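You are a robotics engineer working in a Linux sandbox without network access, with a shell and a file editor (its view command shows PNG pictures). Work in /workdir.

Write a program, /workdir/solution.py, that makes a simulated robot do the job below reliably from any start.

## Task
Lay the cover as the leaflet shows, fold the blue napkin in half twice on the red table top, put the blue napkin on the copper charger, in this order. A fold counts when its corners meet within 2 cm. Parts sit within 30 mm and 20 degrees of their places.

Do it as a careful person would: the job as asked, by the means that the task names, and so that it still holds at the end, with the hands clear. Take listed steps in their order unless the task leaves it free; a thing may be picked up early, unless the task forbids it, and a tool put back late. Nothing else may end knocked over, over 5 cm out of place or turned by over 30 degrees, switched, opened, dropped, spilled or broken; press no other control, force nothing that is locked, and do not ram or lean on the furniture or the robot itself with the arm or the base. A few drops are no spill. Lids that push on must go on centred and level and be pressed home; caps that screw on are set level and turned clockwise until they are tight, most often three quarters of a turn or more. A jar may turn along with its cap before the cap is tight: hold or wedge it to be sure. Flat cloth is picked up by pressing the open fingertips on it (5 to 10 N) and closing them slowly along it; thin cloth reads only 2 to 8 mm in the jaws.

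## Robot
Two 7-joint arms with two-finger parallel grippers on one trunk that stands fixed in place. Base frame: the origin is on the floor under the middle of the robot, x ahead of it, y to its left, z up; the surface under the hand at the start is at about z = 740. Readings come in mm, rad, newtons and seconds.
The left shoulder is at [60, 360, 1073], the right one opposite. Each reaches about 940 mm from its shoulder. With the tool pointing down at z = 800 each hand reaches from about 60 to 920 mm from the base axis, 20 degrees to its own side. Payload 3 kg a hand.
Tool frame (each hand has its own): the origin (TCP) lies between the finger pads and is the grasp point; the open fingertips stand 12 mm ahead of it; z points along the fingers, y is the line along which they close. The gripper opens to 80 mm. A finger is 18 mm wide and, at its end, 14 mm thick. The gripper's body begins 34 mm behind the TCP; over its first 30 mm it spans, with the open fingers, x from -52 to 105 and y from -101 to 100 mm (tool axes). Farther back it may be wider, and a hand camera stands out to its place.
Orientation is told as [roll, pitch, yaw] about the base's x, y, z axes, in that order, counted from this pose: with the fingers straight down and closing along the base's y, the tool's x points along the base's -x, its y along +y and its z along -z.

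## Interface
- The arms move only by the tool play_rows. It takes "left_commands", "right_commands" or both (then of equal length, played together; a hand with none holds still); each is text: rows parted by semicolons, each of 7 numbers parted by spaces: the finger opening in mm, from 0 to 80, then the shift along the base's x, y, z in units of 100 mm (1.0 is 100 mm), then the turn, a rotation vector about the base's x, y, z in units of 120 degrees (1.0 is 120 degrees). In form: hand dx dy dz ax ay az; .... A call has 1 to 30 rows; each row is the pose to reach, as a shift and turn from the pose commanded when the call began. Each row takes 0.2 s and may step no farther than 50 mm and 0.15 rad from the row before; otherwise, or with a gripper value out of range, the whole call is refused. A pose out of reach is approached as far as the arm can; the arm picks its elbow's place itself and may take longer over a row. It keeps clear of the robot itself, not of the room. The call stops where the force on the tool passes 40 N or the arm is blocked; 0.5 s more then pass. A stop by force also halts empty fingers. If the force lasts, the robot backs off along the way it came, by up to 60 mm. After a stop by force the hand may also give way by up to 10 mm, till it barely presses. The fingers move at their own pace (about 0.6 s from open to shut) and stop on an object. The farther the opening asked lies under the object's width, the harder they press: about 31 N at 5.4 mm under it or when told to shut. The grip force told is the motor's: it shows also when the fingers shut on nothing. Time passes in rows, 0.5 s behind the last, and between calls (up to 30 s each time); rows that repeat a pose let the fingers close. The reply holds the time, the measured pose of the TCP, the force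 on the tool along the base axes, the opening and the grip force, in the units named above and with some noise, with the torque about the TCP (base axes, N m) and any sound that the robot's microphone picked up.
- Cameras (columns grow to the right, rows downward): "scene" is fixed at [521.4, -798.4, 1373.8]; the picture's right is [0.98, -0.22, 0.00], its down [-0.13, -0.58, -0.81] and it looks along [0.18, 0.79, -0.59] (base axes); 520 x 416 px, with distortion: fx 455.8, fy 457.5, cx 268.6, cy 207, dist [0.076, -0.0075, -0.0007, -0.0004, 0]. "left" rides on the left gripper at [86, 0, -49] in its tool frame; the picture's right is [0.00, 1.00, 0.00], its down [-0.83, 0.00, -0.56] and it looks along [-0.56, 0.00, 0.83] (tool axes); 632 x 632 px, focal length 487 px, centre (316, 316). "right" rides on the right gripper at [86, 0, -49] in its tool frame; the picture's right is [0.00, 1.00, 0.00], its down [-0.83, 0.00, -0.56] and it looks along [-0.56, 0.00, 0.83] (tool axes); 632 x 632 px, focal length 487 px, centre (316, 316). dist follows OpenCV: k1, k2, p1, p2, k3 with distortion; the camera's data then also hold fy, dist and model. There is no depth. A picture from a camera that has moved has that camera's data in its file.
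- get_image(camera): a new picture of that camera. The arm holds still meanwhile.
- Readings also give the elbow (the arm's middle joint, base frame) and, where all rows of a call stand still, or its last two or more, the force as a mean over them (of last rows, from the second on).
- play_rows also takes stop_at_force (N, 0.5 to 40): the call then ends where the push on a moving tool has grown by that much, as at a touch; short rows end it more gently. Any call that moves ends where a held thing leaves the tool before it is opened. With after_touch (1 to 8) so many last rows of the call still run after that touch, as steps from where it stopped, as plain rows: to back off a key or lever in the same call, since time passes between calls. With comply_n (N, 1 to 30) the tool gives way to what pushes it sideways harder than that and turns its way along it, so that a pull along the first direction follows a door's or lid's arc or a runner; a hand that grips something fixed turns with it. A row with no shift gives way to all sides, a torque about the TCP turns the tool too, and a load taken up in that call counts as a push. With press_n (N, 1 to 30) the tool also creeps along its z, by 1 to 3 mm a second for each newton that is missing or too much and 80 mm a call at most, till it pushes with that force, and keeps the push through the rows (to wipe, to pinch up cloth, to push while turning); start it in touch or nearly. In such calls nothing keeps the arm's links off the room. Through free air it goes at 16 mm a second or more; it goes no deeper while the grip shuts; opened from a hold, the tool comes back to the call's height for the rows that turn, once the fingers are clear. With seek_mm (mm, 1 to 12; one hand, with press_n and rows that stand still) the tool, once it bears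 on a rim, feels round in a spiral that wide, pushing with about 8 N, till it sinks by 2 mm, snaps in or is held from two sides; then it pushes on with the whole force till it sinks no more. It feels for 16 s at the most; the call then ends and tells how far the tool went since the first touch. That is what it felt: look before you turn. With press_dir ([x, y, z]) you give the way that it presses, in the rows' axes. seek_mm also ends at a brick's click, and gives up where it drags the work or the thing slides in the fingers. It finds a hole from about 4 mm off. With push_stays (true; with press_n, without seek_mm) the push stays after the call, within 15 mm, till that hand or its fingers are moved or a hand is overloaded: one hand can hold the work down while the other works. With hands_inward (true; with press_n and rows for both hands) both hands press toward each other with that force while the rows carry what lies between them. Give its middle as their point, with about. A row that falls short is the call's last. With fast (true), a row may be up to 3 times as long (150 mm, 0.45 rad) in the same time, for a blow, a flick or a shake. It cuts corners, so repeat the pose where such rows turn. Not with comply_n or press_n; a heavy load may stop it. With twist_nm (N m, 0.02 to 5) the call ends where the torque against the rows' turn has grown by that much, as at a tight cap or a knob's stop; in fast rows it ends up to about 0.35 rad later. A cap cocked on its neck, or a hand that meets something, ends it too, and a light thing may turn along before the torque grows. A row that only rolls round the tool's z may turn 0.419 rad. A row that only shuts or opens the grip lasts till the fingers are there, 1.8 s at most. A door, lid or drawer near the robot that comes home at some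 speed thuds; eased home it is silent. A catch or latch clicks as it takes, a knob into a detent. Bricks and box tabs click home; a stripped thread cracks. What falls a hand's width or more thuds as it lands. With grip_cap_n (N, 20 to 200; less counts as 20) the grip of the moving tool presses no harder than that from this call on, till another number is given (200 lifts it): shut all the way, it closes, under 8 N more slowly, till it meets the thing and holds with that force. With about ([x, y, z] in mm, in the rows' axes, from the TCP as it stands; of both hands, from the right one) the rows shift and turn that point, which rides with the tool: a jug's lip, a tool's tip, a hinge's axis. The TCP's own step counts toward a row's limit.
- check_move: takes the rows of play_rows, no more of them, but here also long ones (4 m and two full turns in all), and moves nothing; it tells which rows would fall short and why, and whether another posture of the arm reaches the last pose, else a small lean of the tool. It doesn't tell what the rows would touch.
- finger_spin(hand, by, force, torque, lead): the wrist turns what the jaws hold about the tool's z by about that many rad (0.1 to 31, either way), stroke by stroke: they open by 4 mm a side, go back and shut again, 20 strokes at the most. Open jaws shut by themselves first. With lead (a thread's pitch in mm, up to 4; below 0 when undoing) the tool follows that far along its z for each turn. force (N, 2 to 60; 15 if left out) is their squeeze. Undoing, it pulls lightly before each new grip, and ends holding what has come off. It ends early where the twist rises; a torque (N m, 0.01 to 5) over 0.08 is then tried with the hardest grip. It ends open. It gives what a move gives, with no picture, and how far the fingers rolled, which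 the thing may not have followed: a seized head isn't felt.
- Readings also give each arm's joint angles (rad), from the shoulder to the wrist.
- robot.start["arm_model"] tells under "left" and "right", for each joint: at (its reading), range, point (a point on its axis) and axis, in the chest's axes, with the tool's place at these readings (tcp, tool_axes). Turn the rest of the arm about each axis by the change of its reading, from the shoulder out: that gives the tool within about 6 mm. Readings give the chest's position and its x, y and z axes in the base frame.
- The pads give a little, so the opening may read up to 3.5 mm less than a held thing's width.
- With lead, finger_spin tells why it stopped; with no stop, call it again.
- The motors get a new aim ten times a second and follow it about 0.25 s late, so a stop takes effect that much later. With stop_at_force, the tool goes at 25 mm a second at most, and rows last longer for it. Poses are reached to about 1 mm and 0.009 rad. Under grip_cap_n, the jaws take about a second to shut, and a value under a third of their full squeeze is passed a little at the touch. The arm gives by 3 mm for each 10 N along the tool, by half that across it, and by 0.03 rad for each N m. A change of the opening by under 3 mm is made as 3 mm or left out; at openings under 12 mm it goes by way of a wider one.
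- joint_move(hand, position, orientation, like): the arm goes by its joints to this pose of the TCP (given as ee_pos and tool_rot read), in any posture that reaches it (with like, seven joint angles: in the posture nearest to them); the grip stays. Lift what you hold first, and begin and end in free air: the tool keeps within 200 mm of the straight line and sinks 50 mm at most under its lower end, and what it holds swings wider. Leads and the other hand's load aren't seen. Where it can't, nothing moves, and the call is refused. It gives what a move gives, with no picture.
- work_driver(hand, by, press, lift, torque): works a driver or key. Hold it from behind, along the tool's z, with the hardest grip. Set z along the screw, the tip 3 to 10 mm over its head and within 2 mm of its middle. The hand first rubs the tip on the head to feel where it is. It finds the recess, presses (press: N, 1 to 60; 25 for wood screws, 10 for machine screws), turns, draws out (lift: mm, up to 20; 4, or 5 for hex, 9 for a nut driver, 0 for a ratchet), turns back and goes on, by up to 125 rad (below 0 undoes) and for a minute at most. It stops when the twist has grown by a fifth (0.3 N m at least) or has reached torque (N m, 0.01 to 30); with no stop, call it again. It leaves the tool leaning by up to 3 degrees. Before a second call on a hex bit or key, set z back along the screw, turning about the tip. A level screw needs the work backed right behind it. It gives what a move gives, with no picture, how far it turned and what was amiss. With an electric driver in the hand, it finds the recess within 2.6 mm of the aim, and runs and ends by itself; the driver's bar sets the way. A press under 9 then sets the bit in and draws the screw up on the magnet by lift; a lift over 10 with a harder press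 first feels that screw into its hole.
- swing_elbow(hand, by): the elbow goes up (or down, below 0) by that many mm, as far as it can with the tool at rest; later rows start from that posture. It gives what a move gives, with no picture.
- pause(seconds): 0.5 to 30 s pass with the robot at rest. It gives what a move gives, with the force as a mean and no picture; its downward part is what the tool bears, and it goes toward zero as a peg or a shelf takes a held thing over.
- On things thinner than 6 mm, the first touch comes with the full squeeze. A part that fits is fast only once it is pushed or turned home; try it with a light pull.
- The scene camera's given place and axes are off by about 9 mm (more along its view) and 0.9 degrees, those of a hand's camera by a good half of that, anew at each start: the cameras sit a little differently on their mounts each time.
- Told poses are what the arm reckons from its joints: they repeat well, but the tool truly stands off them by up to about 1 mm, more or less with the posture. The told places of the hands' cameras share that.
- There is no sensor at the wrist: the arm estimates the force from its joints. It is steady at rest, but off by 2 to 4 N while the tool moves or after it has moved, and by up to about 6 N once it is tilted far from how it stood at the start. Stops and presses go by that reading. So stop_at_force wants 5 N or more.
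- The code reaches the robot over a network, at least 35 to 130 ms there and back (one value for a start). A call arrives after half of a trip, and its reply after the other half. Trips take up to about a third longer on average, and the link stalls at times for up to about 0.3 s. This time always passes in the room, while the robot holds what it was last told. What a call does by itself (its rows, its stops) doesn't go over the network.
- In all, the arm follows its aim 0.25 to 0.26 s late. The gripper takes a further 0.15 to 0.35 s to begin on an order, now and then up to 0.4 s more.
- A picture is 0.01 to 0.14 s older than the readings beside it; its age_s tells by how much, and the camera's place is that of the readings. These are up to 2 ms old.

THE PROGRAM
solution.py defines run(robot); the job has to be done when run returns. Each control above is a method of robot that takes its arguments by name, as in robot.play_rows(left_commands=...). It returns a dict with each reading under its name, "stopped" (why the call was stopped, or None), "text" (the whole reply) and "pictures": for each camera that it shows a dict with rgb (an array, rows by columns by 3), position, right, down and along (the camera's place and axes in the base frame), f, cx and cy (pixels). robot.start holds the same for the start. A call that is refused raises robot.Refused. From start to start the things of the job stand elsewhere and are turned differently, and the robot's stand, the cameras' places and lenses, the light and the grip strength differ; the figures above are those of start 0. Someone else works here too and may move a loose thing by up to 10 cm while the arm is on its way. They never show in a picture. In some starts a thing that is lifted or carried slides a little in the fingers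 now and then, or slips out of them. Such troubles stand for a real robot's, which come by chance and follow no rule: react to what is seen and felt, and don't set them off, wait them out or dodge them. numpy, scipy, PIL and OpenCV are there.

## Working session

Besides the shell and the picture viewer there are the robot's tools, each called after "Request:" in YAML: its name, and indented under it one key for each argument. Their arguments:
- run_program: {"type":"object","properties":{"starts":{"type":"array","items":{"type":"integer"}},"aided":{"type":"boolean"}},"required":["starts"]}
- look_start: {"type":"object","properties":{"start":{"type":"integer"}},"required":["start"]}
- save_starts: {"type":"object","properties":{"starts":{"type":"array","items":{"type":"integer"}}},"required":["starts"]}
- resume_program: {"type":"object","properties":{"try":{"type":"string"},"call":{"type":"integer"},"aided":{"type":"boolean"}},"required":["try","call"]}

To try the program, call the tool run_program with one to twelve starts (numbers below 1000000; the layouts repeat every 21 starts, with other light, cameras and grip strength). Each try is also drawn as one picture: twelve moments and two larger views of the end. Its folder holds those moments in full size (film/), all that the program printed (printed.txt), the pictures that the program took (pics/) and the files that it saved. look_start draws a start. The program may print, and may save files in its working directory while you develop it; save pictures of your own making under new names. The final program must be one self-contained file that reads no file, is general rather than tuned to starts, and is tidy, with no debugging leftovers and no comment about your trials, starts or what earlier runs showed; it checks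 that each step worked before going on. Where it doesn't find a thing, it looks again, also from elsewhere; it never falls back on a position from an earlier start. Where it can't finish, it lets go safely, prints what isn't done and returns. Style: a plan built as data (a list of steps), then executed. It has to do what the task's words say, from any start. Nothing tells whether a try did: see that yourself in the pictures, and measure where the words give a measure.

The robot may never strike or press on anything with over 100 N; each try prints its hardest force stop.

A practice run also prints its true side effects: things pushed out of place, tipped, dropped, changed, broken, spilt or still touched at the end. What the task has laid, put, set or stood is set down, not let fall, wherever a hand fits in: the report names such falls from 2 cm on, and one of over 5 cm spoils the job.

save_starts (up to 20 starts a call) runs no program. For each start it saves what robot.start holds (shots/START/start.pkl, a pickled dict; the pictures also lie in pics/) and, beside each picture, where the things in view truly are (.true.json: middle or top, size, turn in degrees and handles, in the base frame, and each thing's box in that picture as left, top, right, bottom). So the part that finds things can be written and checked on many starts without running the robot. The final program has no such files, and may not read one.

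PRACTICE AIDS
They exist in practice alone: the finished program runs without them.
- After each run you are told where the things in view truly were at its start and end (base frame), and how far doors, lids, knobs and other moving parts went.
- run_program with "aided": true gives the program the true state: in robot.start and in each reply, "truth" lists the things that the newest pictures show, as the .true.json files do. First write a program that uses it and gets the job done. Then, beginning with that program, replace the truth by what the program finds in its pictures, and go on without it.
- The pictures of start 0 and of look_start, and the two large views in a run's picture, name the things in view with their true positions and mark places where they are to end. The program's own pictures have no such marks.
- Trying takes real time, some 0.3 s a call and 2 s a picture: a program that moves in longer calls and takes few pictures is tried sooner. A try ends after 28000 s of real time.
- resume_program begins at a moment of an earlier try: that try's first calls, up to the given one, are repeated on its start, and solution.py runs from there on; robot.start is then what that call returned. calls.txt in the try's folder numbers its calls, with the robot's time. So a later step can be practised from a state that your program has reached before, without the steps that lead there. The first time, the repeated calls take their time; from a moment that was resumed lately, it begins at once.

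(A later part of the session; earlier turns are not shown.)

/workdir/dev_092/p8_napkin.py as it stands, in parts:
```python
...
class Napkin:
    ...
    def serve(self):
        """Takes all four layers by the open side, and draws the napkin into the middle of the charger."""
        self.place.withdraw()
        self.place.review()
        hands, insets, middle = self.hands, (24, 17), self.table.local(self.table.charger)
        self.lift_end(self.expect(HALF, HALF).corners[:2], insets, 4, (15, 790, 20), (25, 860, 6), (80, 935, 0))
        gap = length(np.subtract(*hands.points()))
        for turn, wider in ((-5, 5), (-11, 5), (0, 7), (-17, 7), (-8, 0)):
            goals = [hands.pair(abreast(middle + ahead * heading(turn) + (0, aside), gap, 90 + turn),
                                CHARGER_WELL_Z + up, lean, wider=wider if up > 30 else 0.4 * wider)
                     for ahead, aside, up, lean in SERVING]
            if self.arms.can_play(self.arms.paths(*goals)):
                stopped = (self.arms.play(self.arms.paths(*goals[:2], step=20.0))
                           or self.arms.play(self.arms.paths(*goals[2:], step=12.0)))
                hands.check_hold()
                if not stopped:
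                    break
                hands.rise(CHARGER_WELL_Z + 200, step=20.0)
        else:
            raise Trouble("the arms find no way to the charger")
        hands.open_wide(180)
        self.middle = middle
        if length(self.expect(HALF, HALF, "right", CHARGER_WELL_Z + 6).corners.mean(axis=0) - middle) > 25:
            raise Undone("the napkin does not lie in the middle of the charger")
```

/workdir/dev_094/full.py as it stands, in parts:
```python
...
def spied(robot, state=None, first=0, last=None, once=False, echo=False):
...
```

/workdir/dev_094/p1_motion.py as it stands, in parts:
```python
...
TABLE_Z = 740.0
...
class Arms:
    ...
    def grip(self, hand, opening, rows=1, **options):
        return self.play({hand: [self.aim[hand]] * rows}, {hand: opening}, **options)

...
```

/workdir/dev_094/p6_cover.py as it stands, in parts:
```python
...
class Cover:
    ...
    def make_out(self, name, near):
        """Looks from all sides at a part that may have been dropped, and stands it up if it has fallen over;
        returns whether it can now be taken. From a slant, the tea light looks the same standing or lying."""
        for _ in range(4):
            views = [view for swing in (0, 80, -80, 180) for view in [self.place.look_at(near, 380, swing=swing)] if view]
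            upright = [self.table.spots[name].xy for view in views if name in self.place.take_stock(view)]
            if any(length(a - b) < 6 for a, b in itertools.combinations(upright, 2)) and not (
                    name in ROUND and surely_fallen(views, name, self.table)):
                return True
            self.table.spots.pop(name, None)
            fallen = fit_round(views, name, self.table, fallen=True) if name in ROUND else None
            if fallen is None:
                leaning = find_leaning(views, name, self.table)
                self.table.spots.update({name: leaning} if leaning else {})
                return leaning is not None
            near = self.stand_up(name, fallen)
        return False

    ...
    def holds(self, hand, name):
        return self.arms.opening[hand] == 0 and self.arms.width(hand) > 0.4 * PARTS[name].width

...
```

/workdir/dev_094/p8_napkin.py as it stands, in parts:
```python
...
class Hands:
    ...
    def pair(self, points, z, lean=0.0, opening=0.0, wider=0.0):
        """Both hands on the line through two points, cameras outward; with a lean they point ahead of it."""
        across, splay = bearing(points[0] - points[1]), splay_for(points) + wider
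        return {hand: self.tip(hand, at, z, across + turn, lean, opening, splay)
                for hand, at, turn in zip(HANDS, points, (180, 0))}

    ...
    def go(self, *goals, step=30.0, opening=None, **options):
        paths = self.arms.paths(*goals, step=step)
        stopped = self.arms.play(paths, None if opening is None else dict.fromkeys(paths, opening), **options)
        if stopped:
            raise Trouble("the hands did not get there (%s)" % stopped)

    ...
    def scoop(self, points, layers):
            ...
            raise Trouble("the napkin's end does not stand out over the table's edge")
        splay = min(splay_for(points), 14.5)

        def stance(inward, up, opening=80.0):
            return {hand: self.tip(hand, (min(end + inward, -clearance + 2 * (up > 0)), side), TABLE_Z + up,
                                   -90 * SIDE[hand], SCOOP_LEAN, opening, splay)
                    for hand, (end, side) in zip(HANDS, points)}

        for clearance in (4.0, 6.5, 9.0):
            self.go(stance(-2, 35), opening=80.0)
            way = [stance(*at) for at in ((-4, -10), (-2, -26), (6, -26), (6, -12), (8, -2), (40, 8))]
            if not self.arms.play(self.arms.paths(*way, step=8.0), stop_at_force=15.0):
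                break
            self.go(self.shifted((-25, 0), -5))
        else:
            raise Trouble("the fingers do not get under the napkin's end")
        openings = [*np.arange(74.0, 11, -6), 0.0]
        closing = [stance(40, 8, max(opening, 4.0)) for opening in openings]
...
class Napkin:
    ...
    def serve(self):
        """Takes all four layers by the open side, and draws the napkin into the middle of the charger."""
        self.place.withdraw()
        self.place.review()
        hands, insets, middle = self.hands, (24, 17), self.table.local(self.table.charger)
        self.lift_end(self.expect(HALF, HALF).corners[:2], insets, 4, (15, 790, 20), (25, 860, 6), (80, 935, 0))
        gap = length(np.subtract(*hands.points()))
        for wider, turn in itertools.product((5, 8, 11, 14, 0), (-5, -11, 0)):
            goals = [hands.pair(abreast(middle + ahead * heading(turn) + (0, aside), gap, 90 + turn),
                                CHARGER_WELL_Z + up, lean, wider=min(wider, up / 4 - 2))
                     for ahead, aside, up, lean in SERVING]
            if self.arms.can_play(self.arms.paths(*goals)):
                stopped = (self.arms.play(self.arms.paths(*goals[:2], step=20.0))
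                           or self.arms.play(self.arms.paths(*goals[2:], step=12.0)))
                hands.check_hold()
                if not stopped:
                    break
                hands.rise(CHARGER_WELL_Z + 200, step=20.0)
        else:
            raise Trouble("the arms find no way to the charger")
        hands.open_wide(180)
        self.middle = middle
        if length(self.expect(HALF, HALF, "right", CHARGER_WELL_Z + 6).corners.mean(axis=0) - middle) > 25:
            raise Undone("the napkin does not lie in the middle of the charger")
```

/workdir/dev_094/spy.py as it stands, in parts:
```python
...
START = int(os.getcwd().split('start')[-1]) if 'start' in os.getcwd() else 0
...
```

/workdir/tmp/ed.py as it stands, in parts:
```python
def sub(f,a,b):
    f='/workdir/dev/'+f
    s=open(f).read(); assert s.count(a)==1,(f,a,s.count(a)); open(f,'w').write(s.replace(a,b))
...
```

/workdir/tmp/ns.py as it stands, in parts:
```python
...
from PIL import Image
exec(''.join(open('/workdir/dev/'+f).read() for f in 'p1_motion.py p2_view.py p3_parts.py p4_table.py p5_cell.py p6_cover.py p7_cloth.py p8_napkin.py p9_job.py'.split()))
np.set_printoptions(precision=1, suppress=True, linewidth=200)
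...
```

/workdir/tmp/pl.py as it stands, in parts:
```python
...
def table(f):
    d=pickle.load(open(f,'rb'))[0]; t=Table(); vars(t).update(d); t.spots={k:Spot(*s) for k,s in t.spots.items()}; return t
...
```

```bash
cd /workdir; for r in 094_start9001 094_start9005 094_start9012 094_start9004 094_start9008; do echo $r; c=$(grep -m1 "== 11" runs/$r/log.txt | sed 's/.*call \([0-9]*\).*/\1/'); awk -v c=$c '$1>c+3 && $1<c+48' runs/$r/q.txt | cut -c1-175 | head -24; done
```

```text
094_start9001
325 654 ([430, 430, 1050, 0, 0, 0], [-0.1, -0.5, -0.1, 2.6, -0.1, 1.0, -0.1]) ([430, -431, 1050, 0, 0, 0], [-0.1, -0.5, -0.0, 2.6, -0.0, 1.0, -0.2]) 
326 656 ([570, 178, 1153, 0, 22, -11], [0.2, 0.2, 0.2, 1.6, 0.0, 1.8, 0.1]) ([430, -430, 1050, 0, 0, 0], [-0.1, -0.5, -0.0, 2.6, -0.0, 1.0, -0.2]) 
328 657 ([570, 178, 1152, 0, 22, -11], [0.2, 0.2, 0.2, 1.6, 0.0, 1.8, 0.2]) ([430, -430, 1050, 0, 0, 0], [-0.1, -0.5, -0.0, 2.6, -0.0, 1.0, -0.2]) 
329 660 ([529, 368, 894, 0, 0, -89], [-0.0, 0.1, 0.0, 2.5, 0.0, 0.6, -1.6]) ([534, 48, 893, 0, 0, 91], [0.4, 0.5, 0.3, 1.9, -0.2, 0.8, -0.7]) 
330 662 ([531, 232, 802, 0, -17, -89], [-0.1, 0.4, 0.3, 2.4, 0.5, 0.3, -1.9]) ([532, 103, 802, 0, -16, 91], [0.3, 0.7, 0.4, 1.9, -0.1, 0.4, -0.8]) 
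331 663 ([531, 232, 758, 0, -17, -89], [-0.1, 0.5, 0.3, 2.4, 0.6, 0.2, -1.9]) ([534, 103, 757, 0, -16, 91], [0.4, 0.8, 0.4, 1.9, -0.2, 0.3, -0.8]) 
332 664 ([532, 232, 758, 0, -17, -89], [-0.1, 0.5, 0.3, 2.4, 0.6, 0.2, -1.9]) ([534, 104, 758, 0, -16, 91], [0.4, 0.8, 0.4, 1.9, -0.2, 0.3, -0.8]) 
333 666 ([482, 233, 758, 0, -16, -90], [-0.2, 0.5, 0.4, 2.5, 0.6, 0.1, -2.0]) ([481, 104, 758, 0, -16, 90], [0.4, 0.8, 0.4, 2.0, -0.2, 0.2, -0.8]) 
334 667 ([480, 232, 805, 0, -16, -90], [-0.2, 0.3, 0.4, 2.6, 0.6, 0.3, -1.9]) ([480, 102, 804, 0, -16, 90], [0.4, 0.6, 0.4, 2.1, -0.1, 0.3, -0.8]) 
335 669 ([439, 239, 882, 0, -16, -90], [-0.2, -0.1, 0.5, 2.7, 0.7, 0.5, -1.9]) ([438, 96, 882, 0, -16, 90], [0.3, 0.4, 0.6, 2.2, -0.0, 0.4, -0.8]) 
338 672 ([461, 235, 805, 30, -14, -90], [1.1, 0.3, -0.6, 2.5, 2.6, 0.3, -3.6]) ([458, 101, 805, -30, -14, 90], [1.5, 0.7, -0.7, 2.2, -0.4, -0.2, -0.0]) 
339 678 ([478, 235, 778, 30, -14, -90], [1.4, 0.7, -0.9, 2.5, 2.5, 0.5, -3.2]) ([477, 101, 778, -30, -14, 90], [1.4, 0.8, -0.6, 2.2, -0.4, -0.2, -0.0]) 
340 681 ([444, 230, 761, 30, -14, -90], [1.5, 0.7, -0.9, 2.6, 2.6, 0.6, -3.2]) ([444, 106, 761, -30, -15, 90], [1.5, 0.9, -0.7, 2.2, -0.4, -0.3, 0.0]) 
341 684 ([531, 231, 947, 0, -17, -90], [1.4, -0.0, -1.2, 2.4, 0.4, 0.7, -1.7]) ([530, 105, 947, 0, -17, 90], [0.1, 0.5, 0.7, 1.9, -0.2, 0.6, -0.7]) 
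342 684 ([531, 231, 947, 0, -17, -90], [1.4, -0.0, -1.2, 2.4, 0.4, 0.7, -1.7]) ([530, 105, 947, 0, -17, 90], [0.1, 0.5, 0.7, 1.9, -0.2, 0.6, -0.7]) 
343 686 ([531, 231, 947, 0, -17, -90], [1.4, -0.0, -1.2, 2.4, 0.4, 0.7, -1.7]) ([530, 105, 947, 0, -17, 90], [0.5, 0.4, 0.2, 1.9, 0.2, 0.6, -1.0]) 
345 692 ([737, -111, 945, 32, -22, -95], [0.7, 0.8, -0.1, 1.5, 0.3, 0.2, -1.1]) ([726, -236, 945, -32, -22, 85], [-0.2, 0.4, 0.5, 2.1, 0.6, -0.0, -1.8]) 
346 697 ([597, -98, 775, 24, -19, -95], [0.7, 0.8, 0.0, 1.9, 0.3, -0.1, -1.1]) ([585, -224, 776, -24, -20, 85], [-0.4, 0.8, 0.7, 2.4, 0.5, -0.4, -2.0]) 
347 698 ([597, -98, 775, 24, -19, -95], [0.7, 0.8, 0.0, 1.9, 0.3, -0.1, -1.1]) ([585, -224, 776, -24, -20, 85], [-0.4, 0.8, 0.7, 2.4, 0.5, -0.4, -2.0]) 
348 700 ([597, -98, 779, 24, -19, -95], [0.7, 0.8, 0.0, 1.9, 0.3, -0.1, -1.1]) ([585, -224, 778, -24, -20, 85], [-0.4, 0.7, 0.7, 2.4, 0.5, -0.4, -1.9]) 
349 701 ([585, -98, 781, 24, -19, -95], [0.7, 0.8, 0.0, 1.9, 0.3, -0.1, -1.1]) ([574, -224, 781, -24, -20, 85], [-0.5, 0.7, 0.8, 2.4, 0.5, -0.4, -1.9]) 
350 704 ([585, -98, 880, 24, -19, -95], [0.8, 0.6, -0.1, 2.0, 0.3, 0.0, -1.1]) ([574, -224, 880, -24, -20, 85], [-0.6, 0.4, 0.9, 2.5, 0.6, -0.2, -1.8]) 
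351 708 ([430, 430, 1051, 0, 0, 0], [0.8, -0.8, -0.9, 2.6, -0.6, 1.2, 0.3]) ([574, -224, 880, -24, -20, 85], [-0.6, 0.4, 0.9, 2.5, 0.6, -0.2, -1.8]) 
352 710 ([430, 430, 1050, 0, 0, 0], [-0.1, -0.5, -0.1, 2.6, -0.1, 1.0, -0.1]) ([573, -224, 880, -24, -20, 85], [-0.6, 0.4, 0.9, 2.5, 0.6, -0.2, -1.8]) 
094_start9005
305 646 ([430, 430, 1050, 0, 0, 0], [-0.1, -0.5, -0.1, 2.6, -0.1, 1.0, -0.1]) ([430, -429, 1051, 0, 0, 0], [-0.2, -0.5, -0.0, 2.6, 0.0, 1.0, -0.2]) 
306 649 ([564, 179, 1151, 0, 22, -12], [0.2, 0.2, 0.2, 1.6, 0.0, 1.8, 0.1]) ([430, -429, 1051, 0, 0, 0], [-0.2, -0.5, -0.0, 2.6, 0.0, 1.0, -0.2]) 
308 651 ([564, 179, 1151, 0, 22, -12], [0.2, 0.2, 0.2, 1.6, 0.0, 1.8, 0.1]) ([430, -429, 1051, 0, 0, 0], [-0.2, -0.5, -0.0, 2.6, 0.0, 1.0, -0.2]) 
309 655 ([533, 372, 893, 0, 0, -92], [-0.0, 0.1, 0.0, 2.5, 0.0, 0.6, -1.6]) ([522, 52, 893, 0, 0, 88], [0.4, 0.5, 0.4, 1.9, -0.2, 0.8, -0.7]) 
310 658 ([529, 237, 801, 0, -17, -92], [-0.1, 0.4, 0.3, 2.4, 0.5, 0.3, -1.9]) ([525, 108, 802, 0, -16, 88], [0.3, 0.7, 0.4, 1.9, -0.2, 0.4, -0.7]) 
311 659 ([530, 237, 758, 0, -17, -92], [-0.1, 0.5, 0.3, 2.4, 0.5, 0.2, -1.9]) ([524, 108, 758, 0, -16, 88], [0.4, 0.8, 0.4, 1.9, -0.2, 0.3, -0.7]) 
312 660 ([530, 238, 758, 0, -16, -92], [-0.1, 0.5, 0.3, 2.4, 0.5, 0.2, -1.9]) ([525, 108, 757, 0, -16, 88], [0.4, 0.8, 0.4, 1.9, -0.2, 0.3, -0.7]) 
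313 662 ([481, 236, 758, 0, -16, -90], [-0.2, 0.5, 0.4, 2.5, 0.6, 0.1, -2.0]) ([482, 107, 757, 0, -17, 91], [0.4, 0.8, 0.4, 2.0, -0.2, 0.2, -0.7]) 
314 663 ([479, 236, 805, 0, -16, -89], [-0.2, 0.3, 0.4, 2.6, 0.6, 0.3, -1.9]) ([482, 106, 806, 0, -17, 90], [0.3, 0.7, 0.5, 2.0, -0.2, 0.3, -0.7]) 
315 665 ([440, 244, 882, 0, -16, -90], [-0.2, -0.1, 0.5, 2.7, 0.7, 0.5, -1.9]) ([439, 102, 881, 0, -16, 90], [0.3, 0.4, 0.6, 2.2, -0.1, 0.4, -0.7]) 
318 668 ([465, 235, 804, 30, -14, -90], [1.1, 0.3, -0.6, 2.5, 2.6, 0.3, -3.6]) ([464, 98, 804, -30, -14, 90], [1.5, 0.7, -0.7, 2.2, -0.6, -0.2, 0.1]) 
319 674 ([479, 235, 778, 30, -14, -90], [1.4, 0.7, -0.9, 2.5, 2.5, 0.5, -3.2]) ([478, 98, 777, -30, -14, 90], [1.4, 0.8, -0.6, 2.2, -0.6, -0.2, 0.1]) 
320 677 ([446, 231, 762, 31, -14, -90], [1.5, 0.7, -0.9, 2.6, 2.6, 0.6, -3.2]) ([446, 104, 761, -30, -15, 90], [1.5, 0.9, -0.7, 2.2, -0.5, -0.3, 0.2]) 
321 680 ([533, 232, 947, 0, -17, -90], [1.4, 0.0, -1.2, 2.4, 0.5, 0.7, -1.7]) ([532, 103, 946, 0, -16, 90], [0.0, 0.5, 0.8, 1.9, -0.2, 0.6, -0.7]) 
322 681 ([533, 231, 947, 0, -17, -90], [1.4, 0.0, -1.2, 2.4, 0.5, 0.7, -1.7]) ([532, 102, 947, 0, -16, 90], [0.0, 0.5, 0.8, 1.9, -0.2, 0.6, -0.7]) 
323 683 ([532, 231, 947, 0, -17, -90], [1.4, 0.0, -1.2, 2.4, 0.5, 0.7, -1.7]) ([532, 102, 946, 0, -16, 90], [0.5, 0.4, 0.3, 1.9, 0.2, 0.6, -1.0]) 
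325 690 ([739, -210, 945, 32, -21, -95], [0.9, 1.1, -0.3, 1.0, 0.3, 0.4, -1.0]) ([726, -338, 945, -32, -21, 85], [-0.3, 0.4, 0.4, 2.1, 0.9, 0.1, -2.2]) 
326 695 ([598, -198, 775, 24, -19, -95], [1.0, 1.0, -0.2, 1.5, 0.3, 0.1, -1.0]) ([586, -325, 774, -24, -19, 85], [-0.8, 0.9, 1.0, 2.4, 0.9, -0.4, -2.6]) 
327 696 ([598, -198, 775, 24, -19, -95], [1.0, 1.0, -0.2, 1.5, 0.3, 0.1, -1.0]) ([586, -326, 774, -24, -19, 85], [-0.8, 0.9, 1.0, 2.4, 0.9, -0.4, -2.6]) 
328 698 ([598, -198, 779, 24, -19, -95], [1.0, 1.0, -0.2, 1.5, 0.3, 0.1, -1.0]) ([586, -326, 778, -24, -19, 85], [-0.8, 0.9, 1.0, 2.4, 0.9, -0.4, -2.6]) 
329 699 ([586, -198, 781, 24, -19, -95], [1.0, 1.0, -0.2, 1.6, 0.3, 0.1, -1.0]) ([575, -326, 780, -24, -19, 85], [-0.9, 0.9, 1.0, 2.4, 0.9, -0.4, -2.6]) 
330 702 ([586, -198, 880, 24, -19, -95], [1.1, 0.8, -0.2, 1.7, 0.4, 0.2, -1.0]) ([574, -326, 880, -24, -19, 85], [-0.8, 0.3, 1.0, 2.5, 1.1, -0.0, -2.5]) 
331 706 ([430, 429, 1050, 0, 0, 0], [0.9, -0.9, -0.9, 2.6, -0.7, 1.3, 0.4]) ([574, -326, 880, -24, -19, 85], [-0.8, 0.3, 1.0, 2.5, 1.1, -0.0, -2.5]) 
332 708 ([430, 430, 1050, 0, 0, 0], [-0.1, -0.5, -0.1, 2.6, -0.1, 1.0, -0.1]) ([574, -326, 880, -24, -19, 85], [-0.8, 0.3, 1.0, 2.5, 1.1, -0.0, -2.5]) 
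094_start9012
311 626 ([430, 430, 1050, 0, 0, 0], [-0.1, -0.5, -0.1, 2.6, -0.1, 1.0, -0.1]) ([430, -430, 1051, 0, 0, 0], [-0.2, -0.5, -0.0, 2.6, -0.0, 1.0, -0.2]) 
312 628 ([566, 180, 1151, 0, 22, -11], [0.2, 0.2, 0.2, 1.6, 0.0, 1.8, 0.1]) ([430, -430, 1051, 0, 0, 0], [-0.2, -0.5, -0.0, 2.6, -0.0, 1.0, -0.2]) 
314 629 ([567, 181, 1150, 0, 22, -11], [0.2, 0.2, 0.2, 1.6, 0.0, 1.8, 0.1]) ([431, -430, 1051, 0, 0, 0], [-0.2, -0.5, -0.0, 2.6, -0.0, 1.0, -0.2]) 
315 633 ([530, 370, 892, 0, 0, -90], [-0.0, 0.1, 0.0, 2.5, -0.0, 0.6, -1.6]) ([531, 51, 893, 0, 0, 90], [0.4, 0.5, 0.3, 1.9, -0.2, 0.8, -0.7]) 
316 636 ([529, 236, 801, 0, -16, -90], [-0.1, 0.4, 0.3, 2.4, 0.5, 0.3, -1.9]) ([530, 107, 802, 0, -16, 90], [0.3, 0.7, 0.4, 1.9, -0.1, 0.4, -0.8]) 
317 637 ([530, 236, 758, 0, -16, -90], [-0.1, 0.5, 0.3, 2.4, 0.5, 0.2, -1.9]) ([531, 107, 758, 0, -16, 90], [0.4, 0.8, 0.4, 1.9, -0.2, 0.3, -0.8]) 
318 638 ([530, 236, 758, 0, -16, -90], [-0.1, 0.5, 0.3, 2.4, 0.5, 0.2, -1.9]) ([530, 108, 757, 0, -16, 90], [0.4, 0.8, 0.4, 1.9, -0.2, 0.3, -0.8]) 
319 640 ([481, 235, 757, 0, -17, -90], [-0.2, 0.5, 0.5, 2.5, 0.6, 0.1, -2.0]) ([481, 108, 757, 0, -16, 90], [0.4, 0.8, 0.4, 2.0, -0.2, 0.2, -0.7]) 
320 641 ([480, 234, 805, 0, -17, -90], [-0.2, 0.3, 0.5, 2.6, 0.6, 0.3, -1.9]) ([480, 106, 804, 0, -16, 90], [0.4, 0.7, 0.4, 2.1, -0.1, 0.3, -0.7]) 
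321 642 ([439, 242, 881, 0, -16, -90], [-0.2, -0.1, 0.5, 2.7, 0.7, 0.5, -1.9]) ([439, 100, 882, 0, -16, 90], [0.3, 0.4, 0.6, 2.2, -0.1, 0.4, -0.7]) 
324 646 ([461, 237, 804, 30, -14, -90], [-1.4, -0.8, 2.0, 2.6, 2.4, 0.6, -2.9]) ([460, 100, 804, -30, -14, 90], [1.5, 0.7, -0.7, 2.2, -0.5, -0.2, 0.1]) 
325 652 ([478, 237, 777, 30, -14, -90], [-1.7, -0.7, 2.2, 2.5, 2.5, 0.5, -3.1]) ([478, 100, 777, -30, -15, 90], [1.4, 0.8, -0.6, 2.2, -0.5, -0.2, 0.1]) 
326 655 ([446, 232, 762, 30, -14, -90], [-1.6, -0.7, 2.2, 2.6, 2.6, 0.6, -3.2]) ([446, 104, 761, -30, -15, 90], [1.5, 0.9, -0.7, 2.2, -0.4, -0.3, 0.1]) 
327 658 ([531, 234, 946, 0, -16, -90], [-1.4, -0.1, 1.6, 2.4, 0.6, 0.7, -1.8]) ([531, 104, 947, 0, -17, 90], [0.1, 0.5, 0.7, 1.9, -0.2, 0.6, -0.7]) 
328 659 ([531, 233, 946, 0, -16, -90], [-1.4, -0.1, 1.6, 2.4, 0.6, 0.7, -1.8]) ([531, 104, 947, 0, -17, 90], [0.1, 0.5, 0.7, 1.9, -0.2, 0.6, -0.7]) 
329 660 ([531, 233, 946, 0, -16, -90], [-1.4, -0.1, 1.6, 2.4, 0.6, 0.7, -1.8]) ([531, 104, 947, 0, -17, 90], [0.6, 0.4, 0.2, 1.9, 0.2, 0.6, -1.0]) 
331 666 ([737, -110, 944, 32, -21, -95], [0.4, 0.8, 0.3, 1.5, -0.5, 0.2, -0.6]) ([726, -238, 945, -32, -21, 85], [-0.1, 0.4, 0.4, 2.1, 0.7, 0.0, -1.9]) 
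332 672 ([598, -98, 774, 24, -19, -95], [0.6, 0.8, 0.0, 1.8, -0.6, -0.1, -0.4]) ([586, -227, 774, -24, -19, 85], [-0.5, 0.8, 0.8, 2.4, 0.6, -0.4, -2.1]) 
333 673 ([598, -98, 774, 24, -19, -95], [0.6, 0.8, 0.0, 1.8, -0.6, -0.1, -0.4]) ([586, -227, 774, -24, -19, 85], [-0.5, 0.8, 0.8, 2.4, 0.6, -0.4, -2.1]) 
334 674 ([598, -98, 779, 24, -19, -95], [0.6, 0.8, 0.0, 1.8, -0.6, -0.1, -0.4]) ([586, -227, 778, -24, -19, 85], [-0.5, 0.8, 0.8, 2.4, 0.6, -0.4, -2.0]) 
335 676 ([586, -98, 780, 24, -19, -95], [0.7, 0.8, -0.0, 1.9, -0.6, -0.1, -0.4]) ([575, -227, 781, -24, -19, 85], [-0.5, 0.8, 0.8, 2.4, 0.6, -0.5, -2.0]) 
336 678 ([585, -98, 879, 24, -19, -95], [0.5, 0.6, 0.2, 2.0, -0.5, 0.1, -0.4]) ([575, -227, 881, -24, -19, 85], [-0.5, 0.4, 0.9, 2.5, 0.7, -0.2, -1.9]) 
337 682 ([430, 429, 1050, 0, 0, 0], [0.1, -0.5, -0.3, 2.6, -0.2, 1.0, -0.1]) ([575, -227, 880, -24, -19, 85], [-0.5, 0.4, 0.9, 2.5, 0.7, -0.2, -1.9]) 
338 687 ([430, 430, 1050, 0, 0, 0], [0.1, -0.5, -0.3, 2.6, -0.2, 1.0, -0.1]) ([652, -178, 1152, 0, 22, 10], [0.6, 0.6, -0.5, 1.1, 0.2, 1.9, -0.0]) 
094_start9004
302 619 ([430, 430, 1050, 0, 0, 0], [-0.1, -0.5, -0.1, 2.6, -0.1, 1.0, -0.1]) ([430, -430, 1050, 0, 0, 1], [-0.2, -0.5, 0.0, 2.6, 0.0, 1.0, -0.2]) 
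303 622 ([572, 168, 1151, 0, 22, -12], [0.2, 0.2, 0.2, 1.5, 0.0, 1.8, 0.2]) ([429, -429, 1051, 0, 0, 0], [-0.2, -0.5, 0.0, 2.6, 0.0, 1.0, -0.2]) 
305 622 ([572, 169, 1150, 0, 22, -12], [0.2, 0.2, 0.2, 1.5, 0.0, 1.8, 0.2]) ([430, -430, 1050, 0, 0, 0], [-0.2, -0.5, 0.0, 2.6, 0.0, 1.0, -0.2]) 
306 626 ([535, 360, 892, 0, 0, -90], [-0.0, 0.1, 0.1, 2.5, -0.0, 0.6, -1.6]) ([536, 40, 892, 0, 0, 90], [0.4, 0.5, 0.4, 1.9, -0.2, 0.8, -0.7]) 
307 628 ([535, 224, 801, 0, -16, -89], [-0.1, 0.4, 0.3, 2.4, 0.5, 0.3, -1.8]) ([536, 95, 802, 0, -16, 90], [0.3, 0.7, 0.4, 1.9, -0.2, 0.4, -0.8]) 
308 629 ([536, 224, 758, 0, -16, -90], [-0.1, 0.5, 0.3, 2.4, 0.5, 0.2, -1.8]) ([536, 95, 757, 0, -16, 90], [0.3, 0.8, 0.4, 1.9, -0.2, 0.3, -0.8]) 
309 630 ([536, 224, 758, 0, -16, -90], [-0.1, 0.5, 0.3, 2.4, 0.5, 0.2, -1.8]) ([536, 95, 757, 0, -16, 90], [0.3, 0.8, 0.4, 1.9, -0.2, 0.3, -0.8]) 
310 632 ([484, 225, 757, 0, -16, -91], [-0.2, 0.5, 0.5, 2.5, 0.5, 0.1, -1.9]) ([482, 95, 757, 0, -17, 90], [0.4, 0.8, 0.4, 2.0, -0.2, 0.2, -0.7]) 
311 633 ([483, 225, 804, 0, -16, -91], [-0.2, 0.3, 0.5, 2.6, 0.5, 0.3, -1.8]) ([482, 95, 805, 0, -16, 90], [0.3, 0.6, 0.5, 2.1, -0.2, 0.3, -0.7]) 
312 634 ([440, 232, 882, 1, -16, -91], [-0.3, -0.1, 0.6, 2.7, 0.7, 0.5, -1.9]) ([439, 88, 880, 0, -16, 89], [0.2, 0.4, 0.6, 2.2, -0.1, 0.4, -0.7]) 
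315 638 ([462, 229, 805, 30, -15, -91], [-1.4, -0.7, 2.0, 2.6, 2.4, 0.6, -3.0]) ([458, 90, 804, -30, -15, 89], [1.5, 0.7, -0.7, 2.3, -0.5, -0.2, 0.1]) 
316 643 ([480, 230, 778, 30, -15, -91], [-1.6, -0.7, 2.2, 2.5, 2.5, 0.5, -3.1]) ([480, 91, 777, -30, -15, 89], [1.4, 0.8, -0.7, 2.2, -0.5, -0.2, 0.1]) 
317 646 ([448, 225, 761, 30, -14, -91], [-1.6, -0.7, 2.2, 2.6, 2.6, 0.6, -3.2]) ([446, 96, 761, -30, -15, 89], [1.6, 0.9, -0.7, 2.2, -0.5, -0.3, 0.1]) 
318 649 ([534, 225, 948, 0, -16, -90], [-1.5, -0.0, 1.7, 2.4, 0.5, 0.7, -1.7]) ([532, 94, 946, 0, -16, 89], [0.0, 0.5, 0.8, 1.9, -0.2, 0.6, -0.7]) 
319 650 ([533, 225, 947, 0, -16, -90], [-1.5, -0.0, 1.7, 2.4, 0.5, 0.7, -1.7]) ([532, 94, 946, 0, -16, 89], [0.0, 0.5, 0.8, 1.9, -0.2, 0.6, -0.7]) 
320 652 ([533, 225, 948, 0, -16, -90], [-1.5, -0.0, 1.7, 2.4, 0.5, 0.7, -1.7]) ([532, 94, 946, 0, -16, 89], [0.6, 0.4, 0.2, 1.9, 0.2, 0.6, -1.0]) 
330 656 ([649, -21, 946, 26, -24, -102], [-1.8, -0.6, 2.3, 1.9, 1.4, 0.5, -2.1]) ([629, -155, 945, -26, -24, 78], [0.0, 0.3, 0.4, 2.4, 0.6, -0.1, -1.5]) fell short
331 657 ([649, -21, 946, 26, -24, -102], [-1.8, -0.6, 2.3, 1.9, 1.4, 0.5, -2.1]) ([630, -156, 945, -26, -24, 78], [0.0, 0.3, 0.4, 2.4, 0.6, -0.1, -1.5]) 
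339 659 ([638, -15, 946, 25, -25, -98], [-1.8, -0.6, 2.3, 1.9, 1.4, 0.5, -2.1]) ([624, -150, 944, -25, -25, 82], [-0.2, 0.3, 0.6, 2.4, 0.6, -0.0, -1.6]) stopped in row 3 (left
340 660 ([639, -15, 945, 25, -25, -98], [-1.8, -0.6, 2.3, 1.9, 1.4, 0.5, -2.1]) ([624, -150, 944, -25, -25, 82], [-0.2, 0.3, 0.6, 2.4, 0.6, -0.0, -1.6]) 
094_start9008
337 704 ([430, 430, 1050, 0, 0, 0], [-0.1, -0.5, -0.1, 2.6, -0.1, 1.0, -0.1]) ([430, -430, 1050, 0, 0, 0], [-0.2, -0.5, 0.0, 2.6, 0.0, 1.0, -0.2]) 
338 707 ([570, 179, 1151, 0, 22, -12], [0.2, 0.2, 0.2, 1.6, 0.0, 1.8, 0.1]) ([430, -430, 1050, 0, 0, 0], [-0.2, -0.5, 0.0, 2.6, 0.0, 1.0, -0.2]) 
340 708 ([570, 179, 1151, 0, 22, -12], [0.2, 0.2, 0.2, 1.6, 0.0, 1.8, 0.1]) ([430, -429, 1050, 0, 0, 0], [-0.2, -0.5, 0.0, 2.6, 0.0, 1.0, -0.2]) 
341 712 ([532, 368, 892, 0, 0, -90], [-0.0, 0.1, 0.0, 2.5, -0.0, 0.6, -1.6]) ([536, 48, 892, 0, 0, 90], [0.4, 0.5, 0.4, 1.9, -0.2, 0.8, -0.7]) 
342 715 ([532, 234, 801, 0, -16, -90], [-0.1, 0.4, 0.3, 2.4, 0.5, 0.3, -1.8]) ([534, 104, 802, 0, -16, 90], [0.3, 0.7, 0.4, 1.9, -0.2, 0.4, -0.8]) 
343 716 ([533, 235, 757, 0, -16, -90], [-0.1, 0.5, 0.3, 2.4, 0.5, 0.2, -1.9]) ([534, 104, 757, 0, -16, 90], [0.3, 0.8, 0.4, 1.9, -0.2, 0.3, -0.8]) 
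344 717 ([533, 234, 756, 0, -16, -90], [-0.1, 0.5, 0.3, 2.4, 0.5, 0.2, -1.9]) ([534, 104, 757, 0, -16, 90], [0.3, 0.8, 0.4, 1.9, -0.2, 0.3, -0.8]) 
345 719 ([482, 234, 756, 0, -16, -90], [-0.2, 0.5, 0.5, 2.5, 0.6, 0.1, -2.0]) ([483, 104, 757, 0, -16, 90], [0.4, 0.8, 0.4, 2.0, -0.2, 0.2, -0.7]) 
346 720 ([481, 234, 804, 0, -16, -90], [-0.2, 0.3, 0.5, 2.6, 0.6, 0.3, -1.9]) ([481, 104, 804, 0, -16, 90], [0.4, 0.7, 0.4, 2.1, -0.2, 0.3, -0.7]) 
347 721 ([438, 240, 880, 0, -16, -90], [-0.2, -0.1, 0.5, 2.7, 0.7, 0.5, -1.9]) ([438, 96, 880, 0, -16, 90], [0.2, 0.4, 0.6, 2.2, -0.1, 0.4, -0.7]) 
350 725 ([459, 233, 804, 30, -14, -90], [-1.4, -0.8, 2.0, 2.7, 2.4, 0.6, -2.9]) ([461, 99, 805, -30, -14, 90], [1.5, 0.7, -0.7, 2.2, -0.5, -0.2, 0.1]) 
351 730 ([478, 233, 777, 30, -14, -90], [-1.7, -0.7, 2.2, 2.5, 2.5, 0.5, -3.1]) ([477, 99, 777, -30, -14, 90], [1.4, 0.8, -0.6, 2.2, -0.5, -0.2, 0.1]) 
352 734 ([446, 229, 761, 30, -14, -90], [-1.6, -0.7, 2.2, 2.6, 2.6, 0.5, -3.2]) ([445, 104, 760, -30, -15, 90], [1.5, 0.9, -0.7, 2.2, -0.4, -0.3, 0.1]) 
353 737 ([531, 229, 946, 0, -17, -90], [-1.5, -0.0, 1.8, 2.4, 0.5, 0.7, -1.7]) ([531, 102, 947, 0, -17, 90], [0.0, 0.5, 0.8, 1.9, -0.2, 0.6, -0.7]) 
354 738 ([531, 229, 946, 0, -17, -90], [-1.5, -0.0, 1.8, 2.4, 0.5, 0.7, -1.7]) ([531, 102, 947, 0, -17, 91], [0.0, 0.5, 0.8, 1.9, -0.2, 0.6, -0.7]) 
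355 739 ([531, 229, 946, 0, -17, -90], [-1.5, -0.0, 1.8, 2.4, 0.5, 0.7, -1.7]) ([531, 103, 947, 0, -17, 91], [0.4, 0.4, 0.4, 1.9, 0.1, 0.6, -0.9]) 
```

```bash
cd /workdir; cat > tmp/e.py <<'EOF'
exec(open('tmp/ed.py').read())
sub('p6_cover.py','''            self.table.spots.pop(name, None)
            if self.holds(hand, name):
''','''            self.table.spots.pop(name, None)
            self.arms.grip(hand, self.arms.opening[hand], rows=6)       # jaws that have lost it take a while to shut
            if self.holds(hand, name):
''')
sub('p8_napkin.py','for wider, turn in itertools.product((5, 8, 11, 14, 0), (-5, -11, 0)):','for turn, wider in ((-5, 5), (-11, 5), (0, 7), (-17, 7), (-8, 0)):')
sub('p8_napkin.py','wider=min(wider, up / 4 - 2))','wider=wider if up > 30 else 0.4 * wider)')
sub('p8_napkin.py','''        for clearance in (4.0, 6.5, 9.0):
''','''        # Leaning from low down, where the upper arms tilt forward, keeps the shoulders from winding up.
        self.go(self.pair(points, TABLE_Z + 40), opening=80.0)
        for clearance in (4.0, 6.5, 9.0):
''')
EOF
python3 tmp/e.py; cat > dev/e25.py <<'EOF'


def run(robot):
    st, first = {9008: ('094_start9008/s_258', 8), 9004: ('094_start9004/s_297', 11)}[START]
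    spied(robot, state='/workdir/runs/%s.pkl' % st, first=first)
EOF
grep "^==" runs/094_start9008/log.txt; grep -n "def spied" -A3 dev/full.py | head; for r in 9008 9001 9004; do for s in 8 9; do c=$(grep -m1 "== $s " runs/094_start$r/log.txt | sed 's/.*call \([0-9]*\).*/\1/'); awk -v c=$c '$1>c' runs/094_start$r/q.txt | grep -m1 -B1 -A3 ", 30, " | cut -c1-175; echo; done; done
```

```text
== 0 look the table over  call 0 T 0
== 1 lay the fork  call 39 T 61
== 2 lay the spoon  call 67 T 128
== 3 lay the glass  call 108 T 216
== 4 lay the favour box  call 124 T 252
== 5 lay the tea light  call 152 T 314
== 6 spread the napkin  call 183 T 388
== 7 check the cover before folding  call 237 T 491
== 8 fold the napkin in half  call 241 T 498
== 9 fold it in half again  call 280 T 583
== 10 turn its open side to the edge  call 308 T 635
== 11 put the napkin on the charger  call 332 T 693
== 11 put the napkin on the charger  call 394 T 769
== 12 check the cover at the end  call 426 T 843
== 13 take the hands away  call 428 T 844
23:def spied(robot, state=None, first=0, last=None, once=False, echo=False):
24-    aided = 'truth' in robot.start
25-    robot = Counting(robot)
26-    w = Workplace(robot)
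252 519 ([438, 381, 882, 0, 0, -90], [-0.1, -0.1, 0.0, 2.8, 0.0, 0.5, -1.6]) ([438, 82, 882, 0, 0, 90], [0.6, 0.4, 0.3, 2.1, -0.2, 0.7, -0.6]) 
255 524 ([460, 367, 805, 30, 0, -90], [1.5, -0.9, -2.0, 2.7, -2.3, 0.6, -0.0]) ([464, 98, 806, -30, 0, 90], [1.1, 0.6, -0.2, 2.1, -1.0, 0.3, 0.3]) 
256 528 ([477, 366, 778, 30, 0, -90], [1.6, -1.0, -2.1, 2.6, -2.4, 0.6, -0.0]) ([479, 96, 778, -30, 0, 90], [1.1, 0.7, -0.2, 2.0, -1.1, 0.3, 0.3]) 
257 532 ([445, 366, 760, 30, 0, -90], [1.6, -1.0, -2.1, 2.7, -2.5, 0.7, 0.0]) ([445, 97, 759, -30, 0, 90], [1.1, 0.7, -0.3, 2.1, -1.1, 0.3, 0.5]) 
258 536 ([531, 366, 1093, 0, 0, -90], [1.4, -0.8, -1.1, 2.2, -0.7, 1.3, -1.0]) ([531, 97, 1093, 0, 0, 90], [0.4, 0.3, 0.4, 1.6, -0.1, 1.3, -0.7]) 

285 591 ([439, 260, 882, 0, -16, -90], [0.1, -0.1, 0.1, 2.8, 0.6, 0.5, -1.9]) ([439, 118, 882, 0, -16, 90], [0.4, 0.4, 0.4, 2.2, 0.0, 0.4, -0.8]) 
288 595 ([461, 249, 804, 30, -15, -90], [1.0, 0.3, -0.7, 2.6, 2.6, 0.3, -3.6]) ([461, 117, 804, -30, -15, 90], [1.5, 0.7, -0.6, 2.2, -0.4, -0.2, -0.1]) 
289 600 ([477, 250, 778, 30, -15, -90], [1.4, 0.7, -0.9, 2.6, 2.5, 0.6, -3.2]) ([478, 118, 777, -30, -15, 90], [1.4, 0.8, -0.6, 2.1, -0.4, -0.2, -0.1]) 
290 603 ([445, 245, 760, 30, -14, -90], [1.5, 0.7, -0.9, 2.6, 2.6, 0.6, -3.2]) ([446, 122, 760, -30, -15, 90], [1.5, 0.9, -0.6, 2.2, -0.3, -0.2, -0.0]) 
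291 606 ([431, 246, 927, 0, -17, -90], [1.0, -0.3, -0.8, 2.8, 0.1, 0.5, -1.5]) ([431, 121, 926, 0, -17, 90], [0.2, 0.4, 0.7, 2.2, -0.1, 0.5, -0.7]) 

241 483 ([438, 382, 881, 0, 0, -90], [-0.1, -0.1, 0.0, 2.8, 0.0, 0.5, -1.6]) ([437, 83, 882, 0, 0, 90], [0.6, 0.4, 0.2, 2.1, -0.1, 0.7, -0.6]) 
244 487 ([463, 370, 805, 30, 0, -90], [1.5, -0.9, -2.0, 2.7, -2.3, 0.6, -0.0]) ([463, 102, 806, -30, 0, 90], [1.2, 0.6, -0.3, 2.1, -1.0, 0.3, 0.3]) 
245 492 ([477, 370, 778, 30, 0, -90], [1.6, -0.9, -2.1, 2.6, -2.4, 0.6, -0.0]) ([477, 101, 779, -30, 0, 90], [1.1, 0.7, -0.3, 2.0, -1.0, 0.2, 0.3]) 
246 495 ([445, 370, 760, 30, 0, -90], [1.6, -1.0, -2.1, 2.7, -2.5, 0.7, 0.0]) ([444, 102, 760, -30, 0, 90], [1.3, 0.7, -0.4, 2.1, -1.0, 0.2, 0.4]) 
247 499 ([531, 370, 1094, 0, 0, -90], [1.3, -0.7, -1.1, 2.2, -0.7, 1.3, -1.1]) ([530, 102, 1093, -1, 0, 90], [0.5, 0.3, 0.3, 1.6, -0.1, 1.2, -0.7]) 

273 549 ([436, 248, 881, 0, -16, -90], [0.1, -0.1, 0.2, 2.8, 0.6, 0.5, -1.9]) ([437, 107, 881, 0, -16, 90], [0.4, 0.4, 0.4, 2.2, 0.0, 0.4, -0.8]) 
276 551 ([455, 244, 804, 30, -14, -90], [1.1, 0.3, -0.7, 2.6, 2.6, 0.3, -3.6]) ([460, 111, 805, -30, -14, 90], [1.5, 0.7, -0.6, 2.2, -0.3, -0.2, -0.1]) 
277 556 ([478, 243, 778, 30, -14, -90], [1.4, 0.6, -0.9, 2.5, 2.5, 0.5, -3.2]) ([478, 111, 778, -30, -14, 90], [1.4, 0.8, -0.6, 2.1, -0.3, -0.2, -0.1]) 
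278 559 ([445, 239, 761, 30, -14, -90], [1.5, 0.7, -0.9, 2.6, 2.6, 0.6, -3.2]) ([446, 115, 761, -30, -15, 90], [1.5, 0.8, -0.6, 2.2, -0.3, -0.2, -0.1]) 
279 562 ([431, 240, 927, 0, -17, -90], [1.0, -0.3, -0.8, 2.8, 0.1, 0.5, -1.5]) ([431, 114, 926, 0, -17, 90], [0.2, 0.4, 0.7, 2.2, -0.1, 0.5, -0.7]) 

206 422 ([442, 380, 882, 0, 0, -91], [-0.1, -0.1, 0.0, 2.8, 0.0, 0.5, -1.6]) ([439, 81, 882, 0, 0, 89], [0.4, 0.4, 0.5, 2.1, -0.3, 0.7, -0.5]) 
209 427 ([469, 367, 806, 30, 0, -90], [1.6, -0.9, -2.0, 2.7, -2.3, 0.6, -0.0]) ([462, 96, 806, -30, 0, 90], [0.9, 0.6, -0.0, 2.1, -1.2, 0.4, 0.4]) 
210 432 ([478, 367, 770, 30, 0, -90], [1.6, -1.0, -2.1, 2.6, -2.4, 0.6, -0.0]) ([474, 96, 770, -30, 0, 90], [0.9, 0.7, -0.1, 2.0, -1.3, 0.4, 0.4]) stopped in row 16 (left hand
211 433 ([454, 368, 764, 30, 0, -90], [1.6, -1.0, -2.1, 2.7, -2.5, 0.7, 0.0]) ([449, 97, 766, -30, 0, 90], [0.9, 0.6, -0.1, 2.0, -1.3, 0.4, 0.5]) 
212 434 ([468, 368, 804, 30, 0, -90], [1.6, -0.9, -2.0, 2.7, -2.3, 0.6, -0.0]) ([462, 97, 805, -30, 0, 90], [0.9, 0.6, -0.0, 2.1, -1.2, 0.4, 0.4]) 

250 513 ([440, 246, 882, 0, -16, -91], [0.1, -0.1, 0.2, 2.7, 0.6, 0.5, -1.9]) ([439, 107, 882, 0, -16, 90], [0.4, 0.4, 0.5, 2.2, 0.0, 0.4, -0.8]) 
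253 515 ([461, 241, 806, 30, -14, -91], [1.1, 0.3, -0.7, 2.6, 2.6, 0.3, -3.6]) ([459, 105, 805, -30, -14, 90], [1.5, 0.7, -0.6, 2.2, -0.3, -0.2, -0.1]) 
254 520 ([481, 240, 778, 30, -14, -91], [1.5, 0.7, -0.9, 2.5, 2.5, 0.5, -3.2]) ([479, 104, 777, -30, -14, 90], [1.4, 0.8, -0.6, 2.2, -0.3, -0.2, -0.1]) 
255 523 ([448, 236, 760, 30, -14, -91], [1.5, 0.7, -0.9, 2.6, 2.6, 0.6, -3.2]) ([446, 110, 760, -30, -14, 90], [1.5, 0.8, -0.6, 2.2, -0.3, -0.2, -0.0]) 
256 526 ([434, 237, 927, 0, -16, -90], [1.0, -0.3, -0.8, 2.8, 0.1, 0.5, -1.4]) ([432, 109, 927, 0, -17, 90], [0.2, 0.4, 0.7, 2.2, -0.1, 0.5, -0.7]) 
```

```bash
cd /workdir; sed -i 's/s_258/s_241/' dev/e25.py; ./mk2.sh p9_job.py spy.py full.py e25.py
```

```text
2376 ../solution.py
```

Request:
resume_program:
  try: "094_start9008"
  call: 241

```text
start 9008: the program ran to its end; ended at 819 s after 149 calls; force stops 0; side effects: none; picture: runs/095_start9008/film.png
truly, at the start (base frame, mm): dessert fork middle [919.0, 310.0, 746.0], turned -71.0 degrees; dessert spoon middle [759.0, 304.0, 747.0], turned -84.0 degrees; blue shot glass middle [730.0, 100.0, 774.0], turned -95.0 degrees; pink favour box middle [806.0, -434.0, 761.0], turned -113.0 degrees; gold tea light middle [809.0, 76.0, 755.0], turned -112.0 degrees; blue napkin middle [588.0, 220.0, 758.0], its own corners [[619.0, 304.0, 742.0], [673.0, 174.0, 741.0], [638.0, 104.0, 741.0], [505.0, 228.0, 741.0]], 29% lying open; red table top top [810.0, 0.0, 740.0], turned -90.0 degrees; cover charger top [650.0, -170.0, 745.0], turned -90.0 degrees; copper charger middle [650.0, -170.0, 747.0], turned -90.0 degrees
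truly, at the end (base frame, mm): dessert fork middle [630.0, 12.0, 746.0], turned 0.0 degrees; dessert spoon middle [628.0, -363.0, 747.0], turned 0.0 degrees; blue shot glass middle [798.0, -311.0, 774.0], turned -112.0 degrees; pink favour box middle [808.0, -41.0, 761.0], turned -179.0 degrees; gold tea light middle [844.0, -171.0, 755.0], turned 129.0 degrees; blue napkin middle [647.0, -164.0, 747.0], its own corners [[561.0, -241.0, 747.0], [561.0, -238.0, 747.0], [561.0, -237.0, 751.0], [563.0, -239.0, 751.0]], 26% lying open; cover charger top [644.0, -168.0, 745.0], turned -88.0 degrees
DONE ['10@659 the hands did not get there (stopped in row 7 (left hand): the arm was']
```

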